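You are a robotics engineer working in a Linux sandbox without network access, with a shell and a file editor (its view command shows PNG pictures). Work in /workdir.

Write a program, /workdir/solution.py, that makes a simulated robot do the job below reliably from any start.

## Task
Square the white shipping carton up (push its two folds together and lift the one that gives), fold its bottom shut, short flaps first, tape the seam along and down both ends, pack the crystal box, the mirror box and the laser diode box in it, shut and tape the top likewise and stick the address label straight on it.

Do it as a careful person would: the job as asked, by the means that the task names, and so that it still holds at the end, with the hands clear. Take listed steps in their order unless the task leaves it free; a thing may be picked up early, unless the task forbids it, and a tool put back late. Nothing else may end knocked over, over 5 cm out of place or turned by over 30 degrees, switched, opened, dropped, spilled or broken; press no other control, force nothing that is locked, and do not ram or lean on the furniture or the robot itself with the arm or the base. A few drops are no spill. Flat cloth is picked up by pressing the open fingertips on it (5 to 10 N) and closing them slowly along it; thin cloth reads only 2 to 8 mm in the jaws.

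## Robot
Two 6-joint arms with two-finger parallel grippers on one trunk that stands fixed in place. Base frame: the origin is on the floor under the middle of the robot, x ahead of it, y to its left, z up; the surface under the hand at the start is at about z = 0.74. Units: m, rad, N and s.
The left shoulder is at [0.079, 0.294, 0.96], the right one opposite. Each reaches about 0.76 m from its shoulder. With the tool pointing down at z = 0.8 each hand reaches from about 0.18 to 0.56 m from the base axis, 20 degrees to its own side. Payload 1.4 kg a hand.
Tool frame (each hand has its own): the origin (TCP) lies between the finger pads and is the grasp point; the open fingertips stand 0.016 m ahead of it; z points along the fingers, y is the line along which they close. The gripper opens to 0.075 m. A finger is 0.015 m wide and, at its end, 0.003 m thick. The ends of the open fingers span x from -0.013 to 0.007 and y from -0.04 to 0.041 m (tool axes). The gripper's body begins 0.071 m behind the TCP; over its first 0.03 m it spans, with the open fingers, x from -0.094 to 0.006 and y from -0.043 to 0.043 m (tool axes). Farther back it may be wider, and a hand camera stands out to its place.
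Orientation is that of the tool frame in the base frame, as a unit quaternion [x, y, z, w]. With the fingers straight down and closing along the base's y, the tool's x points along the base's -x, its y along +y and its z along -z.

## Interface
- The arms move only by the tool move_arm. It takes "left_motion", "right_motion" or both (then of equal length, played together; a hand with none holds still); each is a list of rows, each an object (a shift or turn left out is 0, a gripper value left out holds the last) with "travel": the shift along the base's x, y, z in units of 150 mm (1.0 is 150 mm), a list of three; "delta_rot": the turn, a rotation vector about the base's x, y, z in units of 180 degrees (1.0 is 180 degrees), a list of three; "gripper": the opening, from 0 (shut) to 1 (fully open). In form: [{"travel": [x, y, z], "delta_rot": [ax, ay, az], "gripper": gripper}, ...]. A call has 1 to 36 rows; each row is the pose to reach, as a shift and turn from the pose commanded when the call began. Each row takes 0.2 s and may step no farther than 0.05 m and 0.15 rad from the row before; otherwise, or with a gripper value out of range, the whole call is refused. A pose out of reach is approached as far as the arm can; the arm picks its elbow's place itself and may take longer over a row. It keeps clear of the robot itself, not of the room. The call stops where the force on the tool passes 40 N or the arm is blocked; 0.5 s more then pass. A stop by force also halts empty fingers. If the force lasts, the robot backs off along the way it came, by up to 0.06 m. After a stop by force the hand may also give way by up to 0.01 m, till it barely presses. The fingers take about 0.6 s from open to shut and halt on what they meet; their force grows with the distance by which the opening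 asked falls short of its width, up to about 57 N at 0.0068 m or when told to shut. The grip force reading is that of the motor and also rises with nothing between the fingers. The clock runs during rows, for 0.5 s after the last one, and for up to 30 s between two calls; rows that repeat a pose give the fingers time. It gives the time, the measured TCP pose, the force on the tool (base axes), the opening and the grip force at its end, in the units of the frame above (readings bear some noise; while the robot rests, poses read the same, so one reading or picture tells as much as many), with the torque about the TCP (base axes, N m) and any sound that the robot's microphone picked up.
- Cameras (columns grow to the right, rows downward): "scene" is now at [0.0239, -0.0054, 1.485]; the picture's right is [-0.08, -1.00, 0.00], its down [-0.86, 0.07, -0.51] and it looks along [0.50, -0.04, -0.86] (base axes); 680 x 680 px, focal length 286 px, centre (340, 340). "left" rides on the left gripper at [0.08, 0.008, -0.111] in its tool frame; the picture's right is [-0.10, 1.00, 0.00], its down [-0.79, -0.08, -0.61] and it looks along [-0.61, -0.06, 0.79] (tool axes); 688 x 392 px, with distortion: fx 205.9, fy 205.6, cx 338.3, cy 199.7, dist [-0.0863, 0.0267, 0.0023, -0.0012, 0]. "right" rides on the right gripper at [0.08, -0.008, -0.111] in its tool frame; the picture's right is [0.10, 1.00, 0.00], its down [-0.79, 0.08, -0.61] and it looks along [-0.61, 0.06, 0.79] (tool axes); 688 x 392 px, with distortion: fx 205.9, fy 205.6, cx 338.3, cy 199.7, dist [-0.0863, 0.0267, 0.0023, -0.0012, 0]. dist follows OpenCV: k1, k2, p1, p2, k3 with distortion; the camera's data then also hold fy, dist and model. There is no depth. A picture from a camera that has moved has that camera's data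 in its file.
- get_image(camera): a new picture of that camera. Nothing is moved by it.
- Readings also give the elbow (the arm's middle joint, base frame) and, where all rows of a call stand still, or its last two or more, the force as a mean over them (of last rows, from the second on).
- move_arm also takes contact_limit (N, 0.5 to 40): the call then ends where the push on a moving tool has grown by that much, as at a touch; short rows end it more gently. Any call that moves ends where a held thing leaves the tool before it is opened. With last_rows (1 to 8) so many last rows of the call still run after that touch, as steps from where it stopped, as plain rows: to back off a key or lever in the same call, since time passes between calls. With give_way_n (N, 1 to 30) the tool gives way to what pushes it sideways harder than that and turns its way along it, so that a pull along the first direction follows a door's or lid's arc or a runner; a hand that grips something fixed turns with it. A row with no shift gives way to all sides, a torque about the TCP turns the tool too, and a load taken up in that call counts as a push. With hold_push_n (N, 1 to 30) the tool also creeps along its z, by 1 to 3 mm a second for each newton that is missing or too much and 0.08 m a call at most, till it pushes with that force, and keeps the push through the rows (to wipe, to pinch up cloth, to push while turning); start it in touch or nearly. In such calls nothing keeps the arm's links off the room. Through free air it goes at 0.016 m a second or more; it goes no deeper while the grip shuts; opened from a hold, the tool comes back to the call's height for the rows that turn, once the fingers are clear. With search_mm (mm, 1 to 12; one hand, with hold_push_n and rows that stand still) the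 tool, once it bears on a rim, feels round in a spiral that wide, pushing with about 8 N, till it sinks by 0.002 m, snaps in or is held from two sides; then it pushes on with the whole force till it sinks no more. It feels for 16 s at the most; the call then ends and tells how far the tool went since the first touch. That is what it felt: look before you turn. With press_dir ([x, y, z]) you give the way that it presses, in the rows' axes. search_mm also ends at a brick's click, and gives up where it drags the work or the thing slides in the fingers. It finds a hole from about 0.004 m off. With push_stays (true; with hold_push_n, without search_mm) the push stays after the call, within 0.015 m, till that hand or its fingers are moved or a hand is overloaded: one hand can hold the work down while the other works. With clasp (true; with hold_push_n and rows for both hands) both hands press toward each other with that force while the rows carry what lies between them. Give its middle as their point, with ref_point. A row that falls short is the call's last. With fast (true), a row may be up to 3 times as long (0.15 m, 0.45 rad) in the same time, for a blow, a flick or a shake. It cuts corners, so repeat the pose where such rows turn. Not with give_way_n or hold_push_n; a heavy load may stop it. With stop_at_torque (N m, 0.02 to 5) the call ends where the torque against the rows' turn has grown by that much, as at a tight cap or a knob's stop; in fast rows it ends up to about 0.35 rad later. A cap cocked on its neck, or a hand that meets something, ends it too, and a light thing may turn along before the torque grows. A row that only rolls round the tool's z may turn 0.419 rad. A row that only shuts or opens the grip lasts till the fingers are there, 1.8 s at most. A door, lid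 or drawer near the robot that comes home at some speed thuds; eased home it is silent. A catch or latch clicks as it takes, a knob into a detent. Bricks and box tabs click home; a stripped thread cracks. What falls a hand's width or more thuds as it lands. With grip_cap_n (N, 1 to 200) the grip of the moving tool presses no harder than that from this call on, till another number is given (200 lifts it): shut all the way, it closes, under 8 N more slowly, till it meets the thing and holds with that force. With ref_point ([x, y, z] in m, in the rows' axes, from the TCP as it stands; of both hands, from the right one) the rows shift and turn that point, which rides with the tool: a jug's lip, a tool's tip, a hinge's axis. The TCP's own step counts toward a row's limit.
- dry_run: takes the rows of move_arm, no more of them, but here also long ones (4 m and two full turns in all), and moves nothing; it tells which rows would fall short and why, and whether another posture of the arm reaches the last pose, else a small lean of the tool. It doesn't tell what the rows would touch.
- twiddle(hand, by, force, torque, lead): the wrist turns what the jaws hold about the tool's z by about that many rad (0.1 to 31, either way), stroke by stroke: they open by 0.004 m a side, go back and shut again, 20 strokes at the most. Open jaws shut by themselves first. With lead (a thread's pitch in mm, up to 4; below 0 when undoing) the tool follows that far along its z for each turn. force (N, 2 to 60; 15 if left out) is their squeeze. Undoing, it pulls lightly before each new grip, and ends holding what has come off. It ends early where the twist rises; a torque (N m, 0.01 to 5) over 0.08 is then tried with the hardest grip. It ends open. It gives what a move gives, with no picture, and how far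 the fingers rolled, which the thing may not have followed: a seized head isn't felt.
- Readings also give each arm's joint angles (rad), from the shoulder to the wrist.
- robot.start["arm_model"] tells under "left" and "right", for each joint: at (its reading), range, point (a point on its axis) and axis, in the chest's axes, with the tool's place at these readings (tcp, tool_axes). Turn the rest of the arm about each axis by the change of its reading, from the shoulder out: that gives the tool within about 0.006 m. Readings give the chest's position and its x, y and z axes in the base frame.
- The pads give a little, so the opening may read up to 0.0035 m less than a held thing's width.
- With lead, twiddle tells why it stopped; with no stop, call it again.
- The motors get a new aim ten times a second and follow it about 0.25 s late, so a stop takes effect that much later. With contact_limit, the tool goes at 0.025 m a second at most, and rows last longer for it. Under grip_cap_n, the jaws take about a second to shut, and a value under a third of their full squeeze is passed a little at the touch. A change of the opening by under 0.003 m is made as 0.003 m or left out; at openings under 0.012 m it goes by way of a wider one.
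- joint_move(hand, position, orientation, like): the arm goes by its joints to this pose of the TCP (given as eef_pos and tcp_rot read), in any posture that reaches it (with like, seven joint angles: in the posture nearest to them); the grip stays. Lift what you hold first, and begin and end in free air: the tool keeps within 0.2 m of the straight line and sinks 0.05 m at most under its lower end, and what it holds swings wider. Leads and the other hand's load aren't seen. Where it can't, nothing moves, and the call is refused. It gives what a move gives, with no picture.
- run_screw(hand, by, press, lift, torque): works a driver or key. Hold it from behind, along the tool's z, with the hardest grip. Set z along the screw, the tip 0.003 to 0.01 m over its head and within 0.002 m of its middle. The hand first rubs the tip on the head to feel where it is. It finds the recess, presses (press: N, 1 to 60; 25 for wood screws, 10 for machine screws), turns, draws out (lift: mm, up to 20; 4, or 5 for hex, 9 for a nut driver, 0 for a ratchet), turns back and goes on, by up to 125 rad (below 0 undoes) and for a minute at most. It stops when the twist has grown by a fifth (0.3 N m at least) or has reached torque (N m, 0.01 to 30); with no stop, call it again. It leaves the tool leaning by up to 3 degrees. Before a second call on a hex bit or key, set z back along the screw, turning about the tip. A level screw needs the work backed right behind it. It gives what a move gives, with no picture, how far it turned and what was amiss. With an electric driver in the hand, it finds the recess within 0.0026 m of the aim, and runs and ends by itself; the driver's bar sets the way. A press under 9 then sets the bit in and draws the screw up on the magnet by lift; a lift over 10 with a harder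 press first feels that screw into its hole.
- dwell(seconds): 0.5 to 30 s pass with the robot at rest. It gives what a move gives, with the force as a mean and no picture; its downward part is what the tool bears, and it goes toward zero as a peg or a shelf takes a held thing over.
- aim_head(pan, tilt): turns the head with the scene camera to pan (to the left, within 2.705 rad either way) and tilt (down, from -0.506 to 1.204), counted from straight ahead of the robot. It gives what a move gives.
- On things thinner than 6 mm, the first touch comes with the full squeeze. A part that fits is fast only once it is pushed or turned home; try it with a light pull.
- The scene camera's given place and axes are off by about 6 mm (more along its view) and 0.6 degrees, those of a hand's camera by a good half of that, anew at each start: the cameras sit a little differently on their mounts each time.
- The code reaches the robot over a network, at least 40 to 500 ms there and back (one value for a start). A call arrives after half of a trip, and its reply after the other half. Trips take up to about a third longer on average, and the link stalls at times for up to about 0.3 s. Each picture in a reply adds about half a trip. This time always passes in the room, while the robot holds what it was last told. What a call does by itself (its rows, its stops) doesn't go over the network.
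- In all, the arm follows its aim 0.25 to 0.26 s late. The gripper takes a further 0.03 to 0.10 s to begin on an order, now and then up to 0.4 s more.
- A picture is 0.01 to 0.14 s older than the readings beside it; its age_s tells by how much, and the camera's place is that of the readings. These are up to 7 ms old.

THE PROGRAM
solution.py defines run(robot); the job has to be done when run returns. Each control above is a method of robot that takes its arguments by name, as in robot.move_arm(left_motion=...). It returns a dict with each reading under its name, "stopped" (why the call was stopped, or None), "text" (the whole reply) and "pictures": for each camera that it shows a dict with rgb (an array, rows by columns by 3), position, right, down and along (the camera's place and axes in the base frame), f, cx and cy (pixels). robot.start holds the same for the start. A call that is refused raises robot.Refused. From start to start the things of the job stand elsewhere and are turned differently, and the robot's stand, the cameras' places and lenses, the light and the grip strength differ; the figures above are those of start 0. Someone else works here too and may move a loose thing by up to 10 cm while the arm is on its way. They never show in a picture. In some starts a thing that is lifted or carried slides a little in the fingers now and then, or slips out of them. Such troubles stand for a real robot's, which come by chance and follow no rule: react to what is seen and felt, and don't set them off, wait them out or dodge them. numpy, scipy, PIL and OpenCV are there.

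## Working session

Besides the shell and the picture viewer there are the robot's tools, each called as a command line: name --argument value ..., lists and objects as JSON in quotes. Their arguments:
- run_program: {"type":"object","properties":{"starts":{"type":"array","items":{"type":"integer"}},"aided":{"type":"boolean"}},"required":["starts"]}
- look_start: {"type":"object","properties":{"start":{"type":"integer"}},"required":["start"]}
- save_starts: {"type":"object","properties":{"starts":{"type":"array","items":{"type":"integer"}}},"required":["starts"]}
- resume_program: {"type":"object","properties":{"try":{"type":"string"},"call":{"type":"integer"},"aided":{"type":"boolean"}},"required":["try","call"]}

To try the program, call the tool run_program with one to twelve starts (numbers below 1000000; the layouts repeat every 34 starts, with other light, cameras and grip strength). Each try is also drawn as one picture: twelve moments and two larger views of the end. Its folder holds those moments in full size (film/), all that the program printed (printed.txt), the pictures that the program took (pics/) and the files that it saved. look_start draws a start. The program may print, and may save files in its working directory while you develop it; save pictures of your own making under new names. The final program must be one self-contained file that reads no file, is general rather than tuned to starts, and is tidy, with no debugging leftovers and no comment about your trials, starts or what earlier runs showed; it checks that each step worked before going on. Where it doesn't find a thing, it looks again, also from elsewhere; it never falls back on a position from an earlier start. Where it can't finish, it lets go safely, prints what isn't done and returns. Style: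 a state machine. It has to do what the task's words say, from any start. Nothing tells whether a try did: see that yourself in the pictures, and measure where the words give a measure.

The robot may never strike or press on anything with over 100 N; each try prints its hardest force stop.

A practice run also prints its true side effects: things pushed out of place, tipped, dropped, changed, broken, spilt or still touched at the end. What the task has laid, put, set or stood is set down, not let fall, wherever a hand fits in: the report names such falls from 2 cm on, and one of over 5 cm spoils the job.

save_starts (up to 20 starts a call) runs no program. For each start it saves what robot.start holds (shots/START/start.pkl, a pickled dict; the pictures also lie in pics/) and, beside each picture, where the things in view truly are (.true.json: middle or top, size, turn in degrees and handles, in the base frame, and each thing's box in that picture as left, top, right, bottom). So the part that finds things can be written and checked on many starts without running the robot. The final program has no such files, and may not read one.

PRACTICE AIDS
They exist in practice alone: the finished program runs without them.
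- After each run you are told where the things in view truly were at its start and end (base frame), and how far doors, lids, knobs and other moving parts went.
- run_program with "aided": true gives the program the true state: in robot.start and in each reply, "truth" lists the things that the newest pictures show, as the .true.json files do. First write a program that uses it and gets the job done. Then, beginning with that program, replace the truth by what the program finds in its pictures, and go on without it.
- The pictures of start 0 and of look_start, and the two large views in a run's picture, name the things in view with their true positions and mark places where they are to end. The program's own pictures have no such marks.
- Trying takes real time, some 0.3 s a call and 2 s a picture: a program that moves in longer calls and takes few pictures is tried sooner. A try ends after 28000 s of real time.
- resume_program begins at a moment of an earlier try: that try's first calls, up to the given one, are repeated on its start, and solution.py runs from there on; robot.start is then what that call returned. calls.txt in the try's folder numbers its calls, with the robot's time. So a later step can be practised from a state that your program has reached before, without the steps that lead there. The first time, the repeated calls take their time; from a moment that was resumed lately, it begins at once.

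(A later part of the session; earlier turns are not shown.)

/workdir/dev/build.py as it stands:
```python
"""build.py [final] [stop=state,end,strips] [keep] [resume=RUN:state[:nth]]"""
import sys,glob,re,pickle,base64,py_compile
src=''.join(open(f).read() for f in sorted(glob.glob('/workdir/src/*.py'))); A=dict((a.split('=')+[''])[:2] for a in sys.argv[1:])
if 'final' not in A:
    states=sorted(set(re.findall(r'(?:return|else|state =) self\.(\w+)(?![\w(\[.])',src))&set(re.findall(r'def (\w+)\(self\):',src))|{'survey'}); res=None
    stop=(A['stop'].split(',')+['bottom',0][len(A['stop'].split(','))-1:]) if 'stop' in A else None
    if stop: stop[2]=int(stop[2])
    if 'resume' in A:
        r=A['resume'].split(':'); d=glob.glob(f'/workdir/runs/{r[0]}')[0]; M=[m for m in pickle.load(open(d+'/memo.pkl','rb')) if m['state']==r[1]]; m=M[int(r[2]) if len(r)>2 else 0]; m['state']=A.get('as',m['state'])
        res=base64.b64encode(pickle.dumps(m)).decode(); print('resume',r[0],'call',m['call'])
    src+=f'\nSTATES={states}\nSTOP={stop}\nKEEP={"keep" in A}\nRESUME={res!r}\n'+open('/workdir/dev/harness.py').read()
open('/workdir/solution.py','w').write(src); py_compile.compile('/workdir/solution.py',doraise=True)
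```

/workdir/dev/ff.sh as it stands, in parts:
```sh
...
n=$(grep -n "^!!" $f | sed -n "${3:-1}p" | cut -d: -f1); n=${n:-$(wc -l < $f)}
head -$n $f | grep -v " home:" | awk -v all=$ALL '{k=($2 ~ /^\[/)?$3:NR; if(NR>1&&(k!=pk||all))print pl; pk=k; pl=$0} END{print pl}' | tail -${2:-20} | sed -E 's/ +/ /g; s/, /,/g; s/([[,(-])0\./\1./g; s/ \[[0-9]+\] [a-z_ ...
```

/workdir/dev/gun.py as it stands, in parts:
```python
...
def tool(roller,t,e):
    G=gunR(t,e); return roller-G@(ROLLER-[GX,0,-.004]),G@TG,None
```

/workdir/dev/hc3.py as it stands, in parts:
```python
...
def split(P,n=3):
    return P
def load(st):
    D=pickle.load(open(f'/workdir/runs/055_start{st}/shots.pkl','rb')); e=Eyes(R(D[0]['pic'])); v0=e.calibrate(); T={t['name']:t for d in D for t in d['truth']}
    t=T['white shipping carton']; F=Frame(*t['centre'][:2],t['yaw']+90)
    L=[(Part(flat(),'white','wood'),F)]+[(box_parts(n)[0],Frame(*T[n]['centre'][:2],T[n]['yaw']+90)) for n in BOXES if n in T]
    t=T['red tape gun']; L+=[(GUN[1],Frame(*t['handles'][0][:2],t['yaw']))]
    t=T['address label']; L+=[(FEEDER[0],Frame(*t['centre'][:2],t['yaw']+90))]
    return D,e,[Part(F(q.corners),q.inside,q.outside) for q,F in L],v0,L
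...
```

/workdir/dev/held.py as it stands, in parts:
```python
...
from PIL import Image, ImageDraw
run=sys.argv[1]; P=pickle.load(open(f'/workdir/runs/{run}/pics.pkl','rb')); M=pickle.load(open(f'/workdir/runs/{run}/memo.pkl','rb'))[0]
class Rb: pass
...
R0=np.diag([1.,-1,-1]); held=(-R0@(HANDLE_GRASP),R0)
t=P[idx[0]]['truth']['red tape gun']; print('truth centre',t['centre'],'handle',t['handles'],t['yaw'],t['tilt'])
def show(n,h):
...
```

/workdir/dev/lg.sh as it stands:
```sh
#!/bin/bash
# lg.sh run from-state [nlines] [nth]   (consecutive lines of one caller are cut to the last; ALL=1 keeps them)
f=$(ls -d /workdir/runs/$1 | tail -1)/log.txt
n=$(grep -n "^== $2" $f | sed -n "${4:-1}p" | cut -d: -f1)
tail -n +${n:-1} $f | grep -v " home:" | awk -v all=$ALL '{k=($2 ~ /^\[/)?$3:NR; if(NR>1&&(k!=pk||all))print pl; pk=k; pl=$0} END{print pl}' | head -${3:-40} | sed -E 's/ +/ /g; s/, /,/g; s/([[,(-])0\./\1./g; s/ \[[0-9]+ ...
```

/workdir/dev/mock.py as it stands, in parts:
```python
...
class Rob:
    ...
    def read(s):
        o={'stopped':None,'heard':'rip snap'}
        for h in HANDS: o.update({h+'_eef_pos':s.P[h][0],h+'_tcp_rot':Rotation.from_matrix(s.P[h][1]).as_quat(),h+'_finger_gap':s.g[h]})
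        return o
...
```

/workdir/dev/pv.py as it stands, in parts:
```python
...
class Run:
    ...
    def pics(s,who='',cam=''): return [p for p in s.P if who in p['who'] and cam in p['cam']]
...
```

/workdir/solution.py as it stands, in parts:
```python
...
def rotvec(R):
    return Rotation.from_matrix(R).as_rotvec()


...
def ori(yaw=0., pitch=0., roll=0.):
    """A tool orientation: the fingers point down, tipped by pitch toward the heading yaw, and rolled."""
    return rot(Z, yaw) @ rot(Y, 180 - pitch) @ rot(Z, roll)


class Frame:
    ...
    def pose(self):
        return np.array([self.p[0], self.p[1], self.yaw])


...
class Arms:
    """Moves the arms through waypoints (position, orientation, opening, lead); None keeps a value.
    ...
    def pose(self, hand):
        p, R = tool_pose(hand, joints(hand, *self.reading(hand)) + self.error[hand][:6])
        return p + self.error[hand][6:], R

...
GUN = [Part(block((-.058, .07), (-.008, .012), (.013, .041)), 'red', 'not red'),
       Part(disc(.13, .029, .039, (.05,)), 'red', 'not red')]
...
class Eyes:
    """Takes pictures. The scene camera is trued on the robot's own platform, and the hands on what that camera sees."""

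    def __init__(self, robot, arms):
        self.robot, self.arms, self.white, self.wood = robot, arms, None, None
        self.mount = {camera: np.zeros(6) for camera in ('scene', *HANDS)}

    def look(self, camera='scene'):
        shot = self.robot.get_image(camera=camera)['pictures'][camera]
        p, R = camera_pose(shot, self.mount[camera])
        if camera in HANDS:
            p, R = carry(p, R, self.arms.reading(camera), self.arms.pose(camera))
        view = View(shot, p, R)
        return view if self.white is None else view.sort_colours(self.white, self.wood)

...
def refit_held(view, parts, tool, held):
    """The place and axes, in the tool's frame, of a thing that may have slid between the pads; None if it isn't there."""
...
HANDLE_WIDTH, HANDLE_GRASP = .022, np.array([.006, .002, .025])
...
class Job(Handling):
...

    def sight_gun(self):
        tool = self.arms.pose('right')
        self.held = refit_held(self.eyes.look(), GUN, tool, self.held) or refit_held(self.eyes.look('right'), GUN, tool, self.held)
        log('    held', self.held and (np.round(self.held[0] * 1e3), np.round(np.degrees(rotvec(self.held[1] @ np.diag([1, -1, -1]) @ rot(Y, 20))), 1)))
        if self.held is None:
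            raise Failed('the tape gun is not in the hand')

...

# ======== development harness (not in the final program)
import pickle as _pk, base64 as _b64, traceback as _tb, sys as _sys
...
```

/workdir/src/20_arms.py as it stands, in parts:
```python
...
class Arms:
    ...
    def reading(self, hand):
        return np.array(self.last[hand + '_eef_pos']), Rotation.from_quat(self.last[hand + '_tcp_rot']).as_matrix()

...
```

```bash
cd /workdir; dev/lg.sh '102_start40' square_up 14; grep -n "find_label" runs/102_start40/log.txt; echo; grep -B12 "^!!" runs/102_start39/log.txt | sed -E 's/ +/ /g; s/<tape:[0-9]+//; s/ ba[tb]=.*//' | cut -c1-190; echo; grep -B5 "^!!.*track" runs/102_start35/log.txt | sed -E 's/ +/ /g; s/<tape:[0-9]+//; s/ ba[tb]=.*//' | cut -c1-190
```

```text
== square_up bottom call 62 t 92 | C[.422,-.094,.742] y-91 rz0.744 w2
 ? find_flat (.421,-.168,-.3) T(.422,-.094,-1.0)
 64 :1151 l e[-3,7,-6] F[1,-2,-2] g0 r e[-3,1,0] F[0,0,0] g75 | C[.422,-.094,.742] y-91 rz0.744 w2
 65 :1152 l e[-6,6,-6] F[1,-2,-2] g0 r e[1,0,2] F[0,0,-1] g75 | C[.422,-.094,.742] y-91 rz0.744 w2
 66 :1153 l e[-6,5,8] F[8,-13,-17] g0 r e[1,0,3] F[0,0,-2] g75 | C[.422,-.094,.742] y-91 rz0.744 w2
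 67 :1155 l e[-6,5,1] F[4,-7,-9] g0 r e[1,-17,-1] F[0,3,1] g75 | C[.422,-.081,.742] y-91 rz0.744 w2
 69 :1157 l e[0,0,0] F[0,0,0] g0 r e[0,0,0] F[0,0,0] g75 stopped in row 9 (left hand): the force on the tool passed its limit at 40 N (the readings are from after the sto
!! square_up Failed('the arm was stopped (stopped in row 9 (left hand): the force on the tool passed its limit at 40 N (the readings are from after the stop); the command
 70 :850 r e[-2,8,-1] F[0,-1,1] g75 | C[.419,-.106,.742] y-87 rz0.744 w2
 71 :853 r e[-2,8,-1] F[0,-1,1] g75 | C[.419,-.106,.742] y-87 rz0.744 w2
 72 :855 r e[-7,10,-7] F[0,-2,4] g75 | C[.419,-.106,.742] y-87 rz0.744 w2
 74 :850 l e[1,0,0] F[0,0,0] g0 | C[.419,-.106,.742] y-87 rz0.744 w2
 75 :853 l e[1,-1,2] F[0,0,-1] g12 | C[.419,-.106,.742] y-87 rz0.744 w2
 76 :855 l e[-1,2,-3] F[0,0,0] g12 | C[.419,-.106,.742] y-87 rz0.744 w2
5:  ? find_label (0.580,0.162,347.0) 
748:  ? find_label (0.580,0.162,347.0) T(0.592,-0.150,-6.0)

 553 [1041] roll:1351 l e[-1,11,-9] a3 F[0,-2,-7] g60 m30 r e[1,1,3] a1 F[0,0,3] g22 m41 H[78,-18,22] gf51 | C[0.516, -0.147, 0.792] y-96 t90 w89
 roll [ 0. -136. -12.] 0 [4. 4. 4.] -12.0 [-4. -4. -4.] 
 554 [1042] roll:1351 l e[-1,11,-9] a3 F[0,-2,-7] g60 m30 r e[2,3,3] a1 F[-2,0,4] g22 m40 H[79,-16,22] gf51 | C[0.516, -0.147, 0.792] y-96 t90 w89
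 roll [ 0. -136. -12.] 0 [ 1. -1. -1.] -12.0 [-5. -3. -3.] 
 555 [1043] roll:1351 l e[-2,10,-9] a3 F[0,-3,-7] g60 m30 r e[1,7,1] a2 F[-2,1,4] g22 m40 H[79,-18,22] gf52 | C[0.516, -0.147, 0.792] y-96 t90 w89
 roll [ 0. -136. -12.] 1.5 [-5. 0. 2.] -1.0 [-2. -3. -4.] 
 556 [1044] roll:1351 l e[-2,10,-9] a3 F[0,-4,-7] g60 m30 r e[1,1,6] a2 F[0,3,2] g22 m39 H[78,-19,22] gf51 rip | C[0.516, -0.147, 0.792] y-96 t90 w89
 roll [ 0. -125. -12.] 2 [4. 0. 4.] 1.0 [-4. -3. -7.] rip
 557 [1045] roll:1351 l e[-2,4,-8] a1 F[0,-4,-7] g60 m30 r e[2,1,11] a2 F[2,5,1] g22 m38 H[77,-20,22] gf51 rip | C[0.516, -0.147, 0.792] y-96 t90 w89
 roll [ 0. -123. -12.] 3.5 [4. 0. 7.] 4.0 [ -6. -3. -11.] rip
 558 [1047] roll:1351 l e[-3,-11,-9] a2 F[0,-3,-4] g60 m30 r e[-10,48,0] a18 F[1,1,2] g22 m37 H[79,-15,23] gf51 snap | C[0.514, -0.159, 0.792] y-95 t90 w89
 roll [ 0. -120. -12.] 5.5 [-51. 0. 25.] 97.0 [ 24. -3. -26.] snap
!! tape Failed('the roller has left its track')

 roll [ 0. -136. -12.] 1.5 [-4. 0. 1.] -3.0 [-2. -2. -2.] 
 644 [1219] roll:1351 l e[-2,9,-6] a2 F[0,-4,-8] g60 m36 r e[1,-1,3] a1 F[-1,3,3] g22 m41 H[81,-17,26] gf52 | C[0.515, -0.146, 0.792] y-94 t90 w90
 roll [ 0. -127. -12.] 2 [3. 0. 3.] -1.0 [-3. -2. -4.] 
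 645 [1220] roll:1351 l e[-1,3,-6] a2 F[0,-4,-7] g60 m36 r e[2,15,12] a7 F[0,3,1] g22 m41 H[80,-16,25] gf52 rip | C[0.515, -0.142, 0.792] y-94 t90 w90
 roll [ 0. -125. -12.] 3.5 [-4. 0. 20.] 32.0 [ -1. -2. -16.] rip
!! tape Failed('the roller has left its track')
--
 roll [ 0. -136. -12.] 1.5 [-5. 0. 5.] 1.0 [-4. -2. -6.] 
 693 [1308] roll:1351 l e[-2,5,-7] a2 F[0,-3,-7] g60 m35 r e[5,3,16] a4 F[0,3,1] g22 m40 H[81,-17,25] gf52 | C[0.515, -0.144, 0.792] y-94 t90 w90
 roll [ 0. -123. -12.] 2 [ 8. 0. 14.] 11.0 [-10. -2. -15.] 
 694 [1309] roll:1351 l e[-2,-3,-7] a1 F[0,-3,-6] g60 m35 r e[-2,32,8] a12 F[0,0,2] g22 m37 H[81,-15,25] gf52 rip | C[0.515, -0.148, 0.792] y-95 t90 w90
 roll [ 0. -113. -12.] 3.5 [-27. 0. 16.] 77.0 [ 7. -2. -25.] rip
!! tape Failed('the roller has left its track')
--
 roll [ 0. -136. -12.] 1.5 [-3. 0. 5.] -0.0 [-4. -2. -5.] 
 742 [1397] roll:1351 l e[0,7,-6] a2 F[0,-4,-8] g60 m35 r e[4,2,14] a4 F[1,3,1] g22 m40 H[81,-17,26] gf51 | C[0.516, -0.148, 0.792] y-95 t90 w90
 roll [ 0. -124. -12.] 2 [ 8. 0. 13.] 8.0 [ -9. -2. -12.] 
 743 [1398] roll:1351 l e[-1,-3,-7] a1 F[0,-3,-6] g60 m35 r e[-1,30,7] a12 F[-1,1,2] g22 m37 H[81,-14,26] gf53 | C[0.514, -0.157, 0.792] y-95 t90 w90
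 roll [ 0. -116. -12.] 3.5 [-23. 0. 17.] 72.0 [ 5. -2. -23.] 
!! tape Failed('the roller has left its track')
```

```bash
cd /workdir; dev/lg.sh '102_start49' make_room 34 | sed 's/|.*//'; dev/lg.sh '102_start58' slide_flat 8| sed 's/|.*//'
```

```text
== make_room bottom call 32 t 54 
 ? find_box laser diode box (.233,.186,79.2) T(.314,-.025,22.0)
 35 :822 l e[-1,0,1] F[0,0,-1] g75 m7 
 36 :823 l e[1,-1,1] F[0,0,-1] g75 m7 
 ? refine (.228,.187,80.9) T(.314,-.025,22.0)
 38 :828 l e[0,0,0] F[0,0,0] g75 m5 
!! make_room Failed('the arm was stopped (left hand out of reach,approached as far as the arm can)')
 39 :850 r e[0,0,0] F[0,0,0] g75 m12 
 40 :853 r e[0,0,0] F[0,0,0] g75 m12 
 41 :855 r e[-2,4,-4] a16 F[0,0,0] g75 m-15 
 43 :850 l e[0,0,0] F[0,0,0] g75 m5 
 44 :853 l e[0,0,0] F[0,0,0] g75 m5 
 45 :855 l e[-2,1,-3] F[0,0,3] g75 m3 
== make_room bottom call 46 t 76 
== turn_gun bottom call 46 t 76 
 ? find_flat (.342,-.093,21.8) T(.314,-.025,22.0)
 ? find_gun (.247,-.364,349.7) T(.314,-.025,22.0)
 50 :822 r e[1,0,0] F[0,0,0] g75 
 51 :823 r e[3,0,1] F[0,0,0] g75 
 ? refine (.245,-.364,350.3) T(.314,-.025,22.0)
 53 :828 r e[0,0,0] F[0,0,0] g52 
!! turn_gun Failed('the arm was stopped (right hand out of reach,approached as far as the arm can)')
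 54 :850 r e[0,0,0] F[0,0,0] g52 
 55 :853 r e[0,0,0] F[0,0,0] g64 
 56 :855 r e[-2,3,-3] F[0,0,3] g64 
 58 :850 l e[0,0,0] F[0,0,0] g75 m12 
 59 :853 l e[0,0,0] F[0,0,0] g75 m12 
 60 :855 l e[-2,-1,-3] a17 F[0,0,0] g75 m-13 
== turn_gun bottom call 61 t 96 
 ? find_flat (.342,-.093,21.8) T(.314,-.025,22.0)
 ? find_gun (.247,-.363,349.7) T(.314,-.025,22.0)
 65 :822 r e[-2,2,-2] F[0,0,1] g75 
 66 :823 r e[-1,0,0] F[0,0,0] g75 
 ? refine (.244,-.364,349.9) T(.314,-.025,22.0)
== slide_flat bottom call 47 t 82 
 ? find_flat (.346,-.066,21.0) T(.319,.002,21.0)
 49 :1075 l e[1,2,2] F[0,0,-2] g0 r e[0,0,2] F[0,0,-1] g0 
 50 :1076 l e[2,0,2] F[0,0,-1] g0 r e[3,1,2] F[0,0,-1] g0 
 51 :1077 l e[-3,3,1] F[0,0,-5] g0 r e[-6,-1,-5] F[0,0,-2] g0 
 52 :1078 l e[0,0,0] F[0,0,0] g0 r e[0,0,0] F[0,0,0] g0 
!! slide_flat Failed('the arm was stopped (left hand out of reach,approached as far as the arm can)')
 53 :850 r e[0,0,0] F[0,0,0] g0 
```

```bash
cd /workdir; sed -n '748,764p' runs/102_start40/log.txt | sed -E 's/ +/ /g; s/<[a-z_]+:[0-9]+//' | cut -c1-150; python3 dev/build.py >/dev/null; cat > dev/held2.py <<'E'
import sys,pickle
exec(open('/workdir/solution.py').read().split('# ======== dev')[0])
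for run in sys.argv[1:]:
    P=pickle.load(open(f'/workdir/runs/{run}/pics.pkl','rb')); M=pickle.load(open(f'/workdir/runs/{run}/memo.pkl','rb'))[-1]
    class Rb: pass
    def world(p):
        r=Rb(); r.start=p['read']; a=Arms(r); a.error=M['arms']['error']; e=Eyes(r,a); vars(e).update(M['eyes'])
        r.get_image=lambda camera:{'pictures':{camera:p['pic']}}
        return a,e.look(p['cam'])
    I=[i for i,p in enumerate(P) if p['who'].startswith('sight_gun') and p['cam']=='scene']
    R0=ori(180,-20).T; print(run); o=''
    for n,i in enumerate(I):
        held=(-R0@(HANDLE_GRASP),R0) if n%2==0 else h
        a,view=world(P[i]); tool=a.pose('right'); t=P[i]['truth']['red tape gun']
        h=refit_held(view,GUN,tool,held)
        if h is None: o+=' None'; h=held; continue
        f=lambda q: tool[0]+tool[1]@(h[0]+h[1]@q)
        o+=f" | {np.round(np.degrees(rotvec(h[1]@R0.T)))} c{np.round((f(np.array([.096,.021,.029]))-t['centre'])*1e3)} h{np.round((f(np.array([0,0,.029]))-t['handles'][0])*1e3)}"+'\n'*(n%2)
    print(o.replace('. ',' ').replace('.]',']').replace('  ',' '),end='')
E
python3 dev/held2.py 102_start35 102_start39 102_start40; for r in 35 39 40 37; do grep -h "roll \[ *-*0. -99" runs/102_start$r/log.txt | sed -E 's/.*5.5 \[[^]]*\] ([0-9.-]+).*/\1/' | tr '\n' ' '; echo; done
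```

```text
 ? find_label (0.580,0.162,347.0) T(0.592,-0.150,-6.0)
 636 [1193] take_label:1502 l e[1,3,2] a1 F[2,-1,-1] g39 m27 | L[0.58, 0.163, 0.815] y-103.0 t0 C[0.516, -0.142, 0.792
 637 [1195] take_label:1503 l e[-2,2,1] a1 F[4,-2,-2] g39 m15 | L[0.58, 0.163, 0.815] y-103.0 t0 C[0.516, -0.142, 0.792
 638 [1196] take_label:1504 l e[-2,2,1] a1 F[4,-2,-2] g39 m15 | L[0.58, 0.163, 0.815] y-103.0 t0 C[0.516, -0.142, 0.792
 639 [1197] take_label:1504 l e[0,1,3] a0 F[5,-3,-3] g39 m20 | L[0.58, 0.163, 0.815] y-103.0 t0 C[0.516, -0.142, 0.792
 640 [1198] take_label:1504 l e[-1,2,1] a0 F[5,-3,-3] g39 m20 | L[0.58, 0.163, 0.815] y-103.0 t0 C[0.516, -0.142, 0.792
 641 [1201] take_label:1505 l e[0,1,0] a0 F[4,-2,-2] g6 m20 | L[0.58, 0.163, 0.818] y-103.0 t0 C[0.516, -0.142, 0.792
 642 [1204] take_label:1506 l e[-7,4,-24] a5 F[-5,2,5] g6 m17 | L[0.523, 0.177, 0.82] y-102.0 t0 C[0.516, -0.142, 0.792
 643 [1206] take_label:1507 l e[-2,1,-3] a1 F[2,-1,0] g0 m30 | L[0.536, 0.173, 0.928] y-102.0 t35 C[0.516, -0.142, 0.792
 ? find_carton 0.103 shut False ('(0.439,-0.133,-5.6)', 90.0) T(0.592,-0.150,-6.0)
 646 [1212] stick_label:1524 l e[1,2,3] a1 F[0,-1,0] g0 m23 r e[-4,0,0] a1 F[0,0,0] g40 m22 | L[0.465, -0.159, 0.93] y176.0 t41 C[0.516, -0.142, 0.792
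 647 [1216] stick_label:1525 l e[0,0,5] a1 F[0,-1,-1] g0 m34 | L[0.465, -0.156, 0.859] y176.0 t11 C[0.516, -0.142, 0.792
 648 [1217] stick_label:1526 r e[0,1,1] a0 F[0,0,0] g40 m41 | L[0.465, -0.156, 0.859] y176.0 t11 C[0.516, -0.142, 0.792
 649 [1220] stick_label:1527 r e[-4,-8,-4] a3 F[0,1,-7] g40 m42 | L[0.465, -0.156, 0.858] y176.0 t13 C[0.516, -0.142, 0.792
 650 [1221] stick_label:1528 l e[-1,0,3] a1 F[0,0,0] g14 m34 | L[0.465, -0.154, 0.856] y176.0 t13 C[0.516, -0.142, 0.792
 651 [1224] stick_label:1529 l e[-1,0,-4] a1 F[0,0,1] g14 m31 | L[0.465, -0.153, 0.847] y176.0 t5 C[0.516, -0.142, 0.792
 652 [1227] home:800 l e[-1,-1,0] a0 F[0,0,0] g14 m12 | L[0.465, -0.153, 0.846] y176.0 t4 C[0.516, -0.142, 0.792
102_start35
 | [ 0 -0 -0] c[ -0 -1 -11] h[ 0 2 -8] | [-0 -0 1] c[ -1 -1 -10] h[-1 2 -7]
 | [-0 -4 0] c[ -1 -2 -10] h[-1 2 -7] | [-0 -3 0] c[ -1 -1 -10] h[-1 2 -6]
 | [0 0 0] c[ -0 -2 -11] h[ 1 1 -7] | [-1 2 1] c[-1 -0 -9] h[-2 2 -5]
 | [ 0 -0 -0] c[ -0 -2 -11] h[-0 2 -8] | [ 0 -1 0] c[ 0 -2 -11] h[-1 3 -7]
 | [-0 0 0] c[-2 -1 -9] h[-1 2 -6] | [-0 -1 0] c[ 0 -2 -11] h[-1 3 -7]
 | [-0 0 -0] c[ -1 -1 -11] h[-0 2 -8] | [-0 -0 1] c[ 1 -2 -11] h[-0 3 -7]
 | [ 0 0 -0] c[ -0 -2 -11] h[-1 2 -7] | [-0 0 1] c[ -0 -1 -11] h[-1 3 -7]
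102_start39
 | [ 1 1 -1] c[ 4 -3 -16] h[ 7  1 -12] | [1 1 0] c[-1 0 -9] h[-1 4 -5]
 | [ 1 1 -1] c[ 4 -3 -15] h[ 6  0 -12] | [0 1 0] c[ -1  0 -10] h[-1 4 -5]
 | [ 0 2 -0] c[ 2 -3 -13] h[ 3 1 -9] | [0 0 0] c[-2 0 -9] h[-2 4 -6]
 | [ 1 1 -1] c[ 2 -2 -14] h[ 4  1 -11] | [1 0 0] c[ -1 -0 -10] h[-0 4 -7]
 | [ 0 1 -1] c[ 1 -2 -13] h[ 3  1 -10] | [1 0 0] c[ -1  0 -11] h[-1 5 -6]
102_start40
 | [ 0 1 -0] c[ 2 -3 -13] h[ 4  0 -10] | [ 0 0 -0] c[ 2 -3 -13] h[ 2 1 -9]
 | [ 0 0 -1] c[ 3 -3 -13] h[ 4 1 -9] | [-0 1 0] c[ -0 -1 -10] h[-0 2 -7]
 | [ 0 0 -1] c[ 2 -3 -12] h[ 3 1 -9] | [-0 1 0] c[ -1 -1 -11] h[-0 2 -6]
 | [ 0 1 -0] c[ 2 -3 -12] h[ 3  1 -10] | [0 1 0] c[ -1 -1 -10] h[ 0 3 -7]
12.0 10.0 7.0 15.0 12.0 14.0 14.0 
18.0 18.0 17.0 18.0 17.0 
15.0 16.0 17.0 17.0 
22.0 16.0 17.0 18.0 
```

```bash
cd /workdir; cat > /tmp/exp.py <<'E'
def run(robot):
    a = Arms(robot); out = open('log.txt', 'w')
    for hand, y, z, R, name in [('left', .186, .76, ori(0, p, r), f'p{p} r{r}') for p, r in ((0,0),(15,0),(-15,0),(30,0),(0,90),(15,90))] + [
            ('left', .186, z, ori(0, 0), f'z{z}') for z in (.8, .84, .9, .95)] + [('left', .08, .765, ori(-35, 10), 'slide'), ('right', -.364, .765, ori(-10, 15), 'gun'), ('right', -.364, .765, ori(-10, 0), 'gun0'), ('right', -.364, .765, ori(-10, -15), 'gun-')]:
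        p0, R0 = a.reading(hand); xs = np.arange(.34, .16, -.006)
        rows = [{'travel': ((np.array([x, y, z]) - p0) / .15).tolist(), 'delta_rot': (rotvec(R @ R0.T) / np.pi).tolist()} for x in xs]
        o = robot.dry_run(**{hand + '_motion': rows})
        print(name, {k: v for k, v in o.items() if k not in ('text', 'pictures')} if name == 'p0 r0' else '', o['text'][:330].replace('\n', ' / '), file=out)
E
cat src/00_base.py src/10_kin.py src/20_arms.py /tmp/exp.py > solution.py
```

```text
(no output)
```

run_program --starts '[49]' --aided true

```text
start 49: the program ran to its end; ended at 3 s after 14 calls; force stops 0; side effects: none; picture: runs/103_start49/film.png
truly, at the start (base frame, m): white shipping carton middle [0.314, -0.025, 0.742], turned -68.0 degrees; crystal box middle [0.375, 0.176, 0.757], turned -33.0 degrees; white shipping carton inside top [0.272, -0.042, 0.818], turned -68.0 degrees; mirror box middle [0.252, 0.403, 0.757], turned 21.0 degrees; laser diode box middle [0.23, 0.186, 0.755], turned 171.0 degrees; address label middle [0.412, 0.32, 0.815], turned -95.0 degrees; white shipping carton left wall middle [0.301, 0.008, 0.748], turned to 2.0 degrees (shut 90.0, open 0.0); white shipping carton left bottom flap middle [0.222, -0.024, 0.748], turned to 0.0 degrees (shut 90.0, open 0.0); white shipping carton front bottom flap middle [0.231, -0.058, 0.742], turned to 0.0 degrees (shut 90.0, open 0.0); white shipping carton left top flap middle [0.379, 0.039, 0.748], turned to 0.0 degrees (shut 90.0, open 0.0); white shipping carton front top flap middle [0.396, 0.008, 0.742], turned to 0.0 degrees (shut 90.0, open 0.0); white shipping carton back wall middle [0.369, -0.164, 0.751], turned to 178.0 degrees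 (shut 90.0, open 0.0); white shipping carton back bottom flap middle [0.287, -0.197, 0.751], turned to 0.0 degrees (shut 90.0, open 0.0); label feeder middle [0.437, 0.318, 0.777], turned -95.0 degrees; white shipping carton back top flap middle [0.452, -0.131, 0.751], turned to 0.0 degrees (shut 90.0, open 0.0); red tape gun middle [0.342, -0.363, 0.769], turned -10.0 degrees
truly, at the end (base frame, m): white shipping carton middle [0.314, -0.025, 0.742], turned -68.0 degrees; crystal box middle [0.375, 0.176, 0.757], turned -33.0 degrees; white shipping carton inside top [0.272, -0.042, 0.818], turned -68.0 degrees; mirror box middle [0.252, 0.403, 0.757], turned 21.0 degrees; laser diode box middle [0.23, 0.186, 0.755], turned 171.0 degrees; address label middle [0.412, 0.32, 0.815], turned -95.0 degrees; white shipping carton left wall middle [0.301, 0.008, 0.748], turned to 2.0 degrees (shut 90.0, open 0.0); white shipping carton left bottom flap middle [0.222, -0.024, 0.748], turned to 0.0 degrees (shut 90.0, open 0.0); white shipping carton front bottom flap middle [0.231, -0.058, 0.742], turned to 0.0 degrees (shut 90.0, open 0.0); white shipping carton left top flap middle [0.379, 0.039, 0.748], turned to 0.0 degrees (shut 90.0, open 0.0); white shipping carton front top flap middle [0.396, 0.008, 0.742], turned to 0.0 degrees (shut 90.0, open 0.0); white shipping carton back wall middle [0.369, -0.164, 0.751], turned to 178.0 degrees (shut 90.0, open 0.0); white shipping carton back bottom flap middle [0.287, -0.197, 0.751], turned to 0.0 degrees (shut 90.0, open 0.0); label feeder middle [0.437, 0.318, 0.777], turned -95.0 degrees; white shipping carton back top flap middle [0.452, -0.131, 0.751], turned to 0.0 degrees (shut 90.0, open 0.0); red tape gun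 middle [0.342, -0.363, 0.769], turned -10.0 degrees
truly, parts that move: white shipping carton left wall turns from 90 (shut) to 0 (open) degrees: 2 at the start, 2 to 2 on the way, 2 at the end; white shipping carton left bottom flap turns from 90 (shut) to 0 (open) degrees: 0 at the start, 0 to 0 on the way, 0 at the end; white shipping carton front bottom flap turns from 90 (shut) to 0 (open) degrees: 0 at the start, 0 to 0 on the way, 0 at the end; white shipping carton left top flap turns from 90 (shut) to 0 (open) degrees: 0 at the start, 0 to 0 on the way, 0 at the end; white shipping carton front top flap turns from 90 (shut) to 0 (open) degrees: 0 at the start, 0 to 0 on the way, 0 at the end; white shipping carton back wall turns from 90 (shut) to 0 (open) degrees: 178 at the start, 178 to 178 on the way, 178 at the end; white shipping carton back bottom flap turns from 90 (shut) to 0 (open) degrees: 0 at the start, 0 to 0 on the way, 0 at the end; white shipping carton back top flap turns from 90 (shut) to 0 (open) degrees: 0 at the start, 0 to 0 on the way, 0 at the end
```

```bash
cd /workdir; python3 dev/build.py; cut -c1-420 runs/103*/log.txt
```

```text
p0 r0 {'stopped': None, 'left hand would fall short': "row 28, 29, 30, 31 (row 28: the arm would meet the robot's body; short by 0.006 m and 0.0 rad; no clear posture reaches the last pose from here; it does with the tool turned by [0.0, 0.524, 0.0] rad about the base axes)", 'truth': [{'name': 'white shipping carton', 'centre': [0.314, -0.025, 0.742], 'size': [0.22, 0.101, 0.004], 'yaw': -68.0, 'tilt': 0, 'foot_top_
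p15 r0  left hand would fall short: row 9, 10, 11, 12, 13, 14, 15, 16, 17, 18, 19, 20, 21, 22, 23, 24, 25, 26, 27, 28, 29, 30, 31 (row 9: the arm would meet the robot's body; short by 0.004 m and 0.0 rad; no clear posture reaches the last pose from here)
p-15 r0  every row is in reach
p30 r0  left hand would fall short: row 6, 7, 8, 9, 10, 11, 12, 13, 14, 15, 16, 17, 18, 19, 20, 21, 22, 23, 24, 25, 26, 27, 28, 29, 30, 31 (row 6: the arm would meet the robot's body; short by 0.005 m and 0.0 rad; no clear posture reaches the last pose from here)
p0 r90  left hand would fall short: row 21, 22, 23, 24, 25, 26, 27, 28, 29, 30, 31 (row 21: the arm would meet the robot's body; short by 0.008 m and 0.0 rad; no clear posture reaches the last pose from here)
p15 r90  left hand would fall short: row 18, 19, 20, 21, 22, 23, 24, 25, 26, 27, 28, 29, 30, 31 (row 18: the arm would meet the robot's body; short by 0.005 m and 0.0 rad; no clear posture reaches the last pose from here)
z0.8  left hand would fall short: row 30, 31 (row 30: the arm would meet the robot's body; short by 0.005 m and 0.0 rad; no clear posture reaches the last pose from here)
z0.84  left hand would fall short: row 30, 31 (row 30: the arm would meet the robot's body; short by 0.005 m and 0.0 rad; no clear posture reaches the last pose from here)
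z0.9  every row is in reach
z0.95  every row is in reach
slide  left hand would fall short: row 1, 2, 3, 4, 5, 6, 7, 8, 9, 10, 11, 12, 13, 14, 15, 16, 17, 18, 19, 20, 21, 22, 23, 24, 25, 26, 27, 28, 29, 30, 31 (row 1: the arm would meet the other arm; short by 0.041 m and 0.07 rad; no clear posture reaches the last pose from here)
gun  right hand would fall short: row 10, 11, 12, 13, 14, 15, 16, 17, 18, 19, 20, 21, 22, 23, 24, 25, 26, 27, 28, 29, 30, 31 (row 10: the arm would meet the robot's body; short by 0.006 m and 0.0 rad; no clear posture reaches the last pose from here)
gun0  right hand would fall short: row 26, 27, 28, 29, 30, 31 (row 26: the arm would meet the robot's body; short by 0.008 m and 0.0 rad; no clear posture reaches the last pose from here)
gun-  right hand would fall short: row 30, 31 (row 30: the arm would meet the robot's body; short by 0.006 m and 0.0 rad; no clear posture reaches the last pose from here; it does with the tool turned by [0.087, 0.524, 0.0] rad about the base axes)
```

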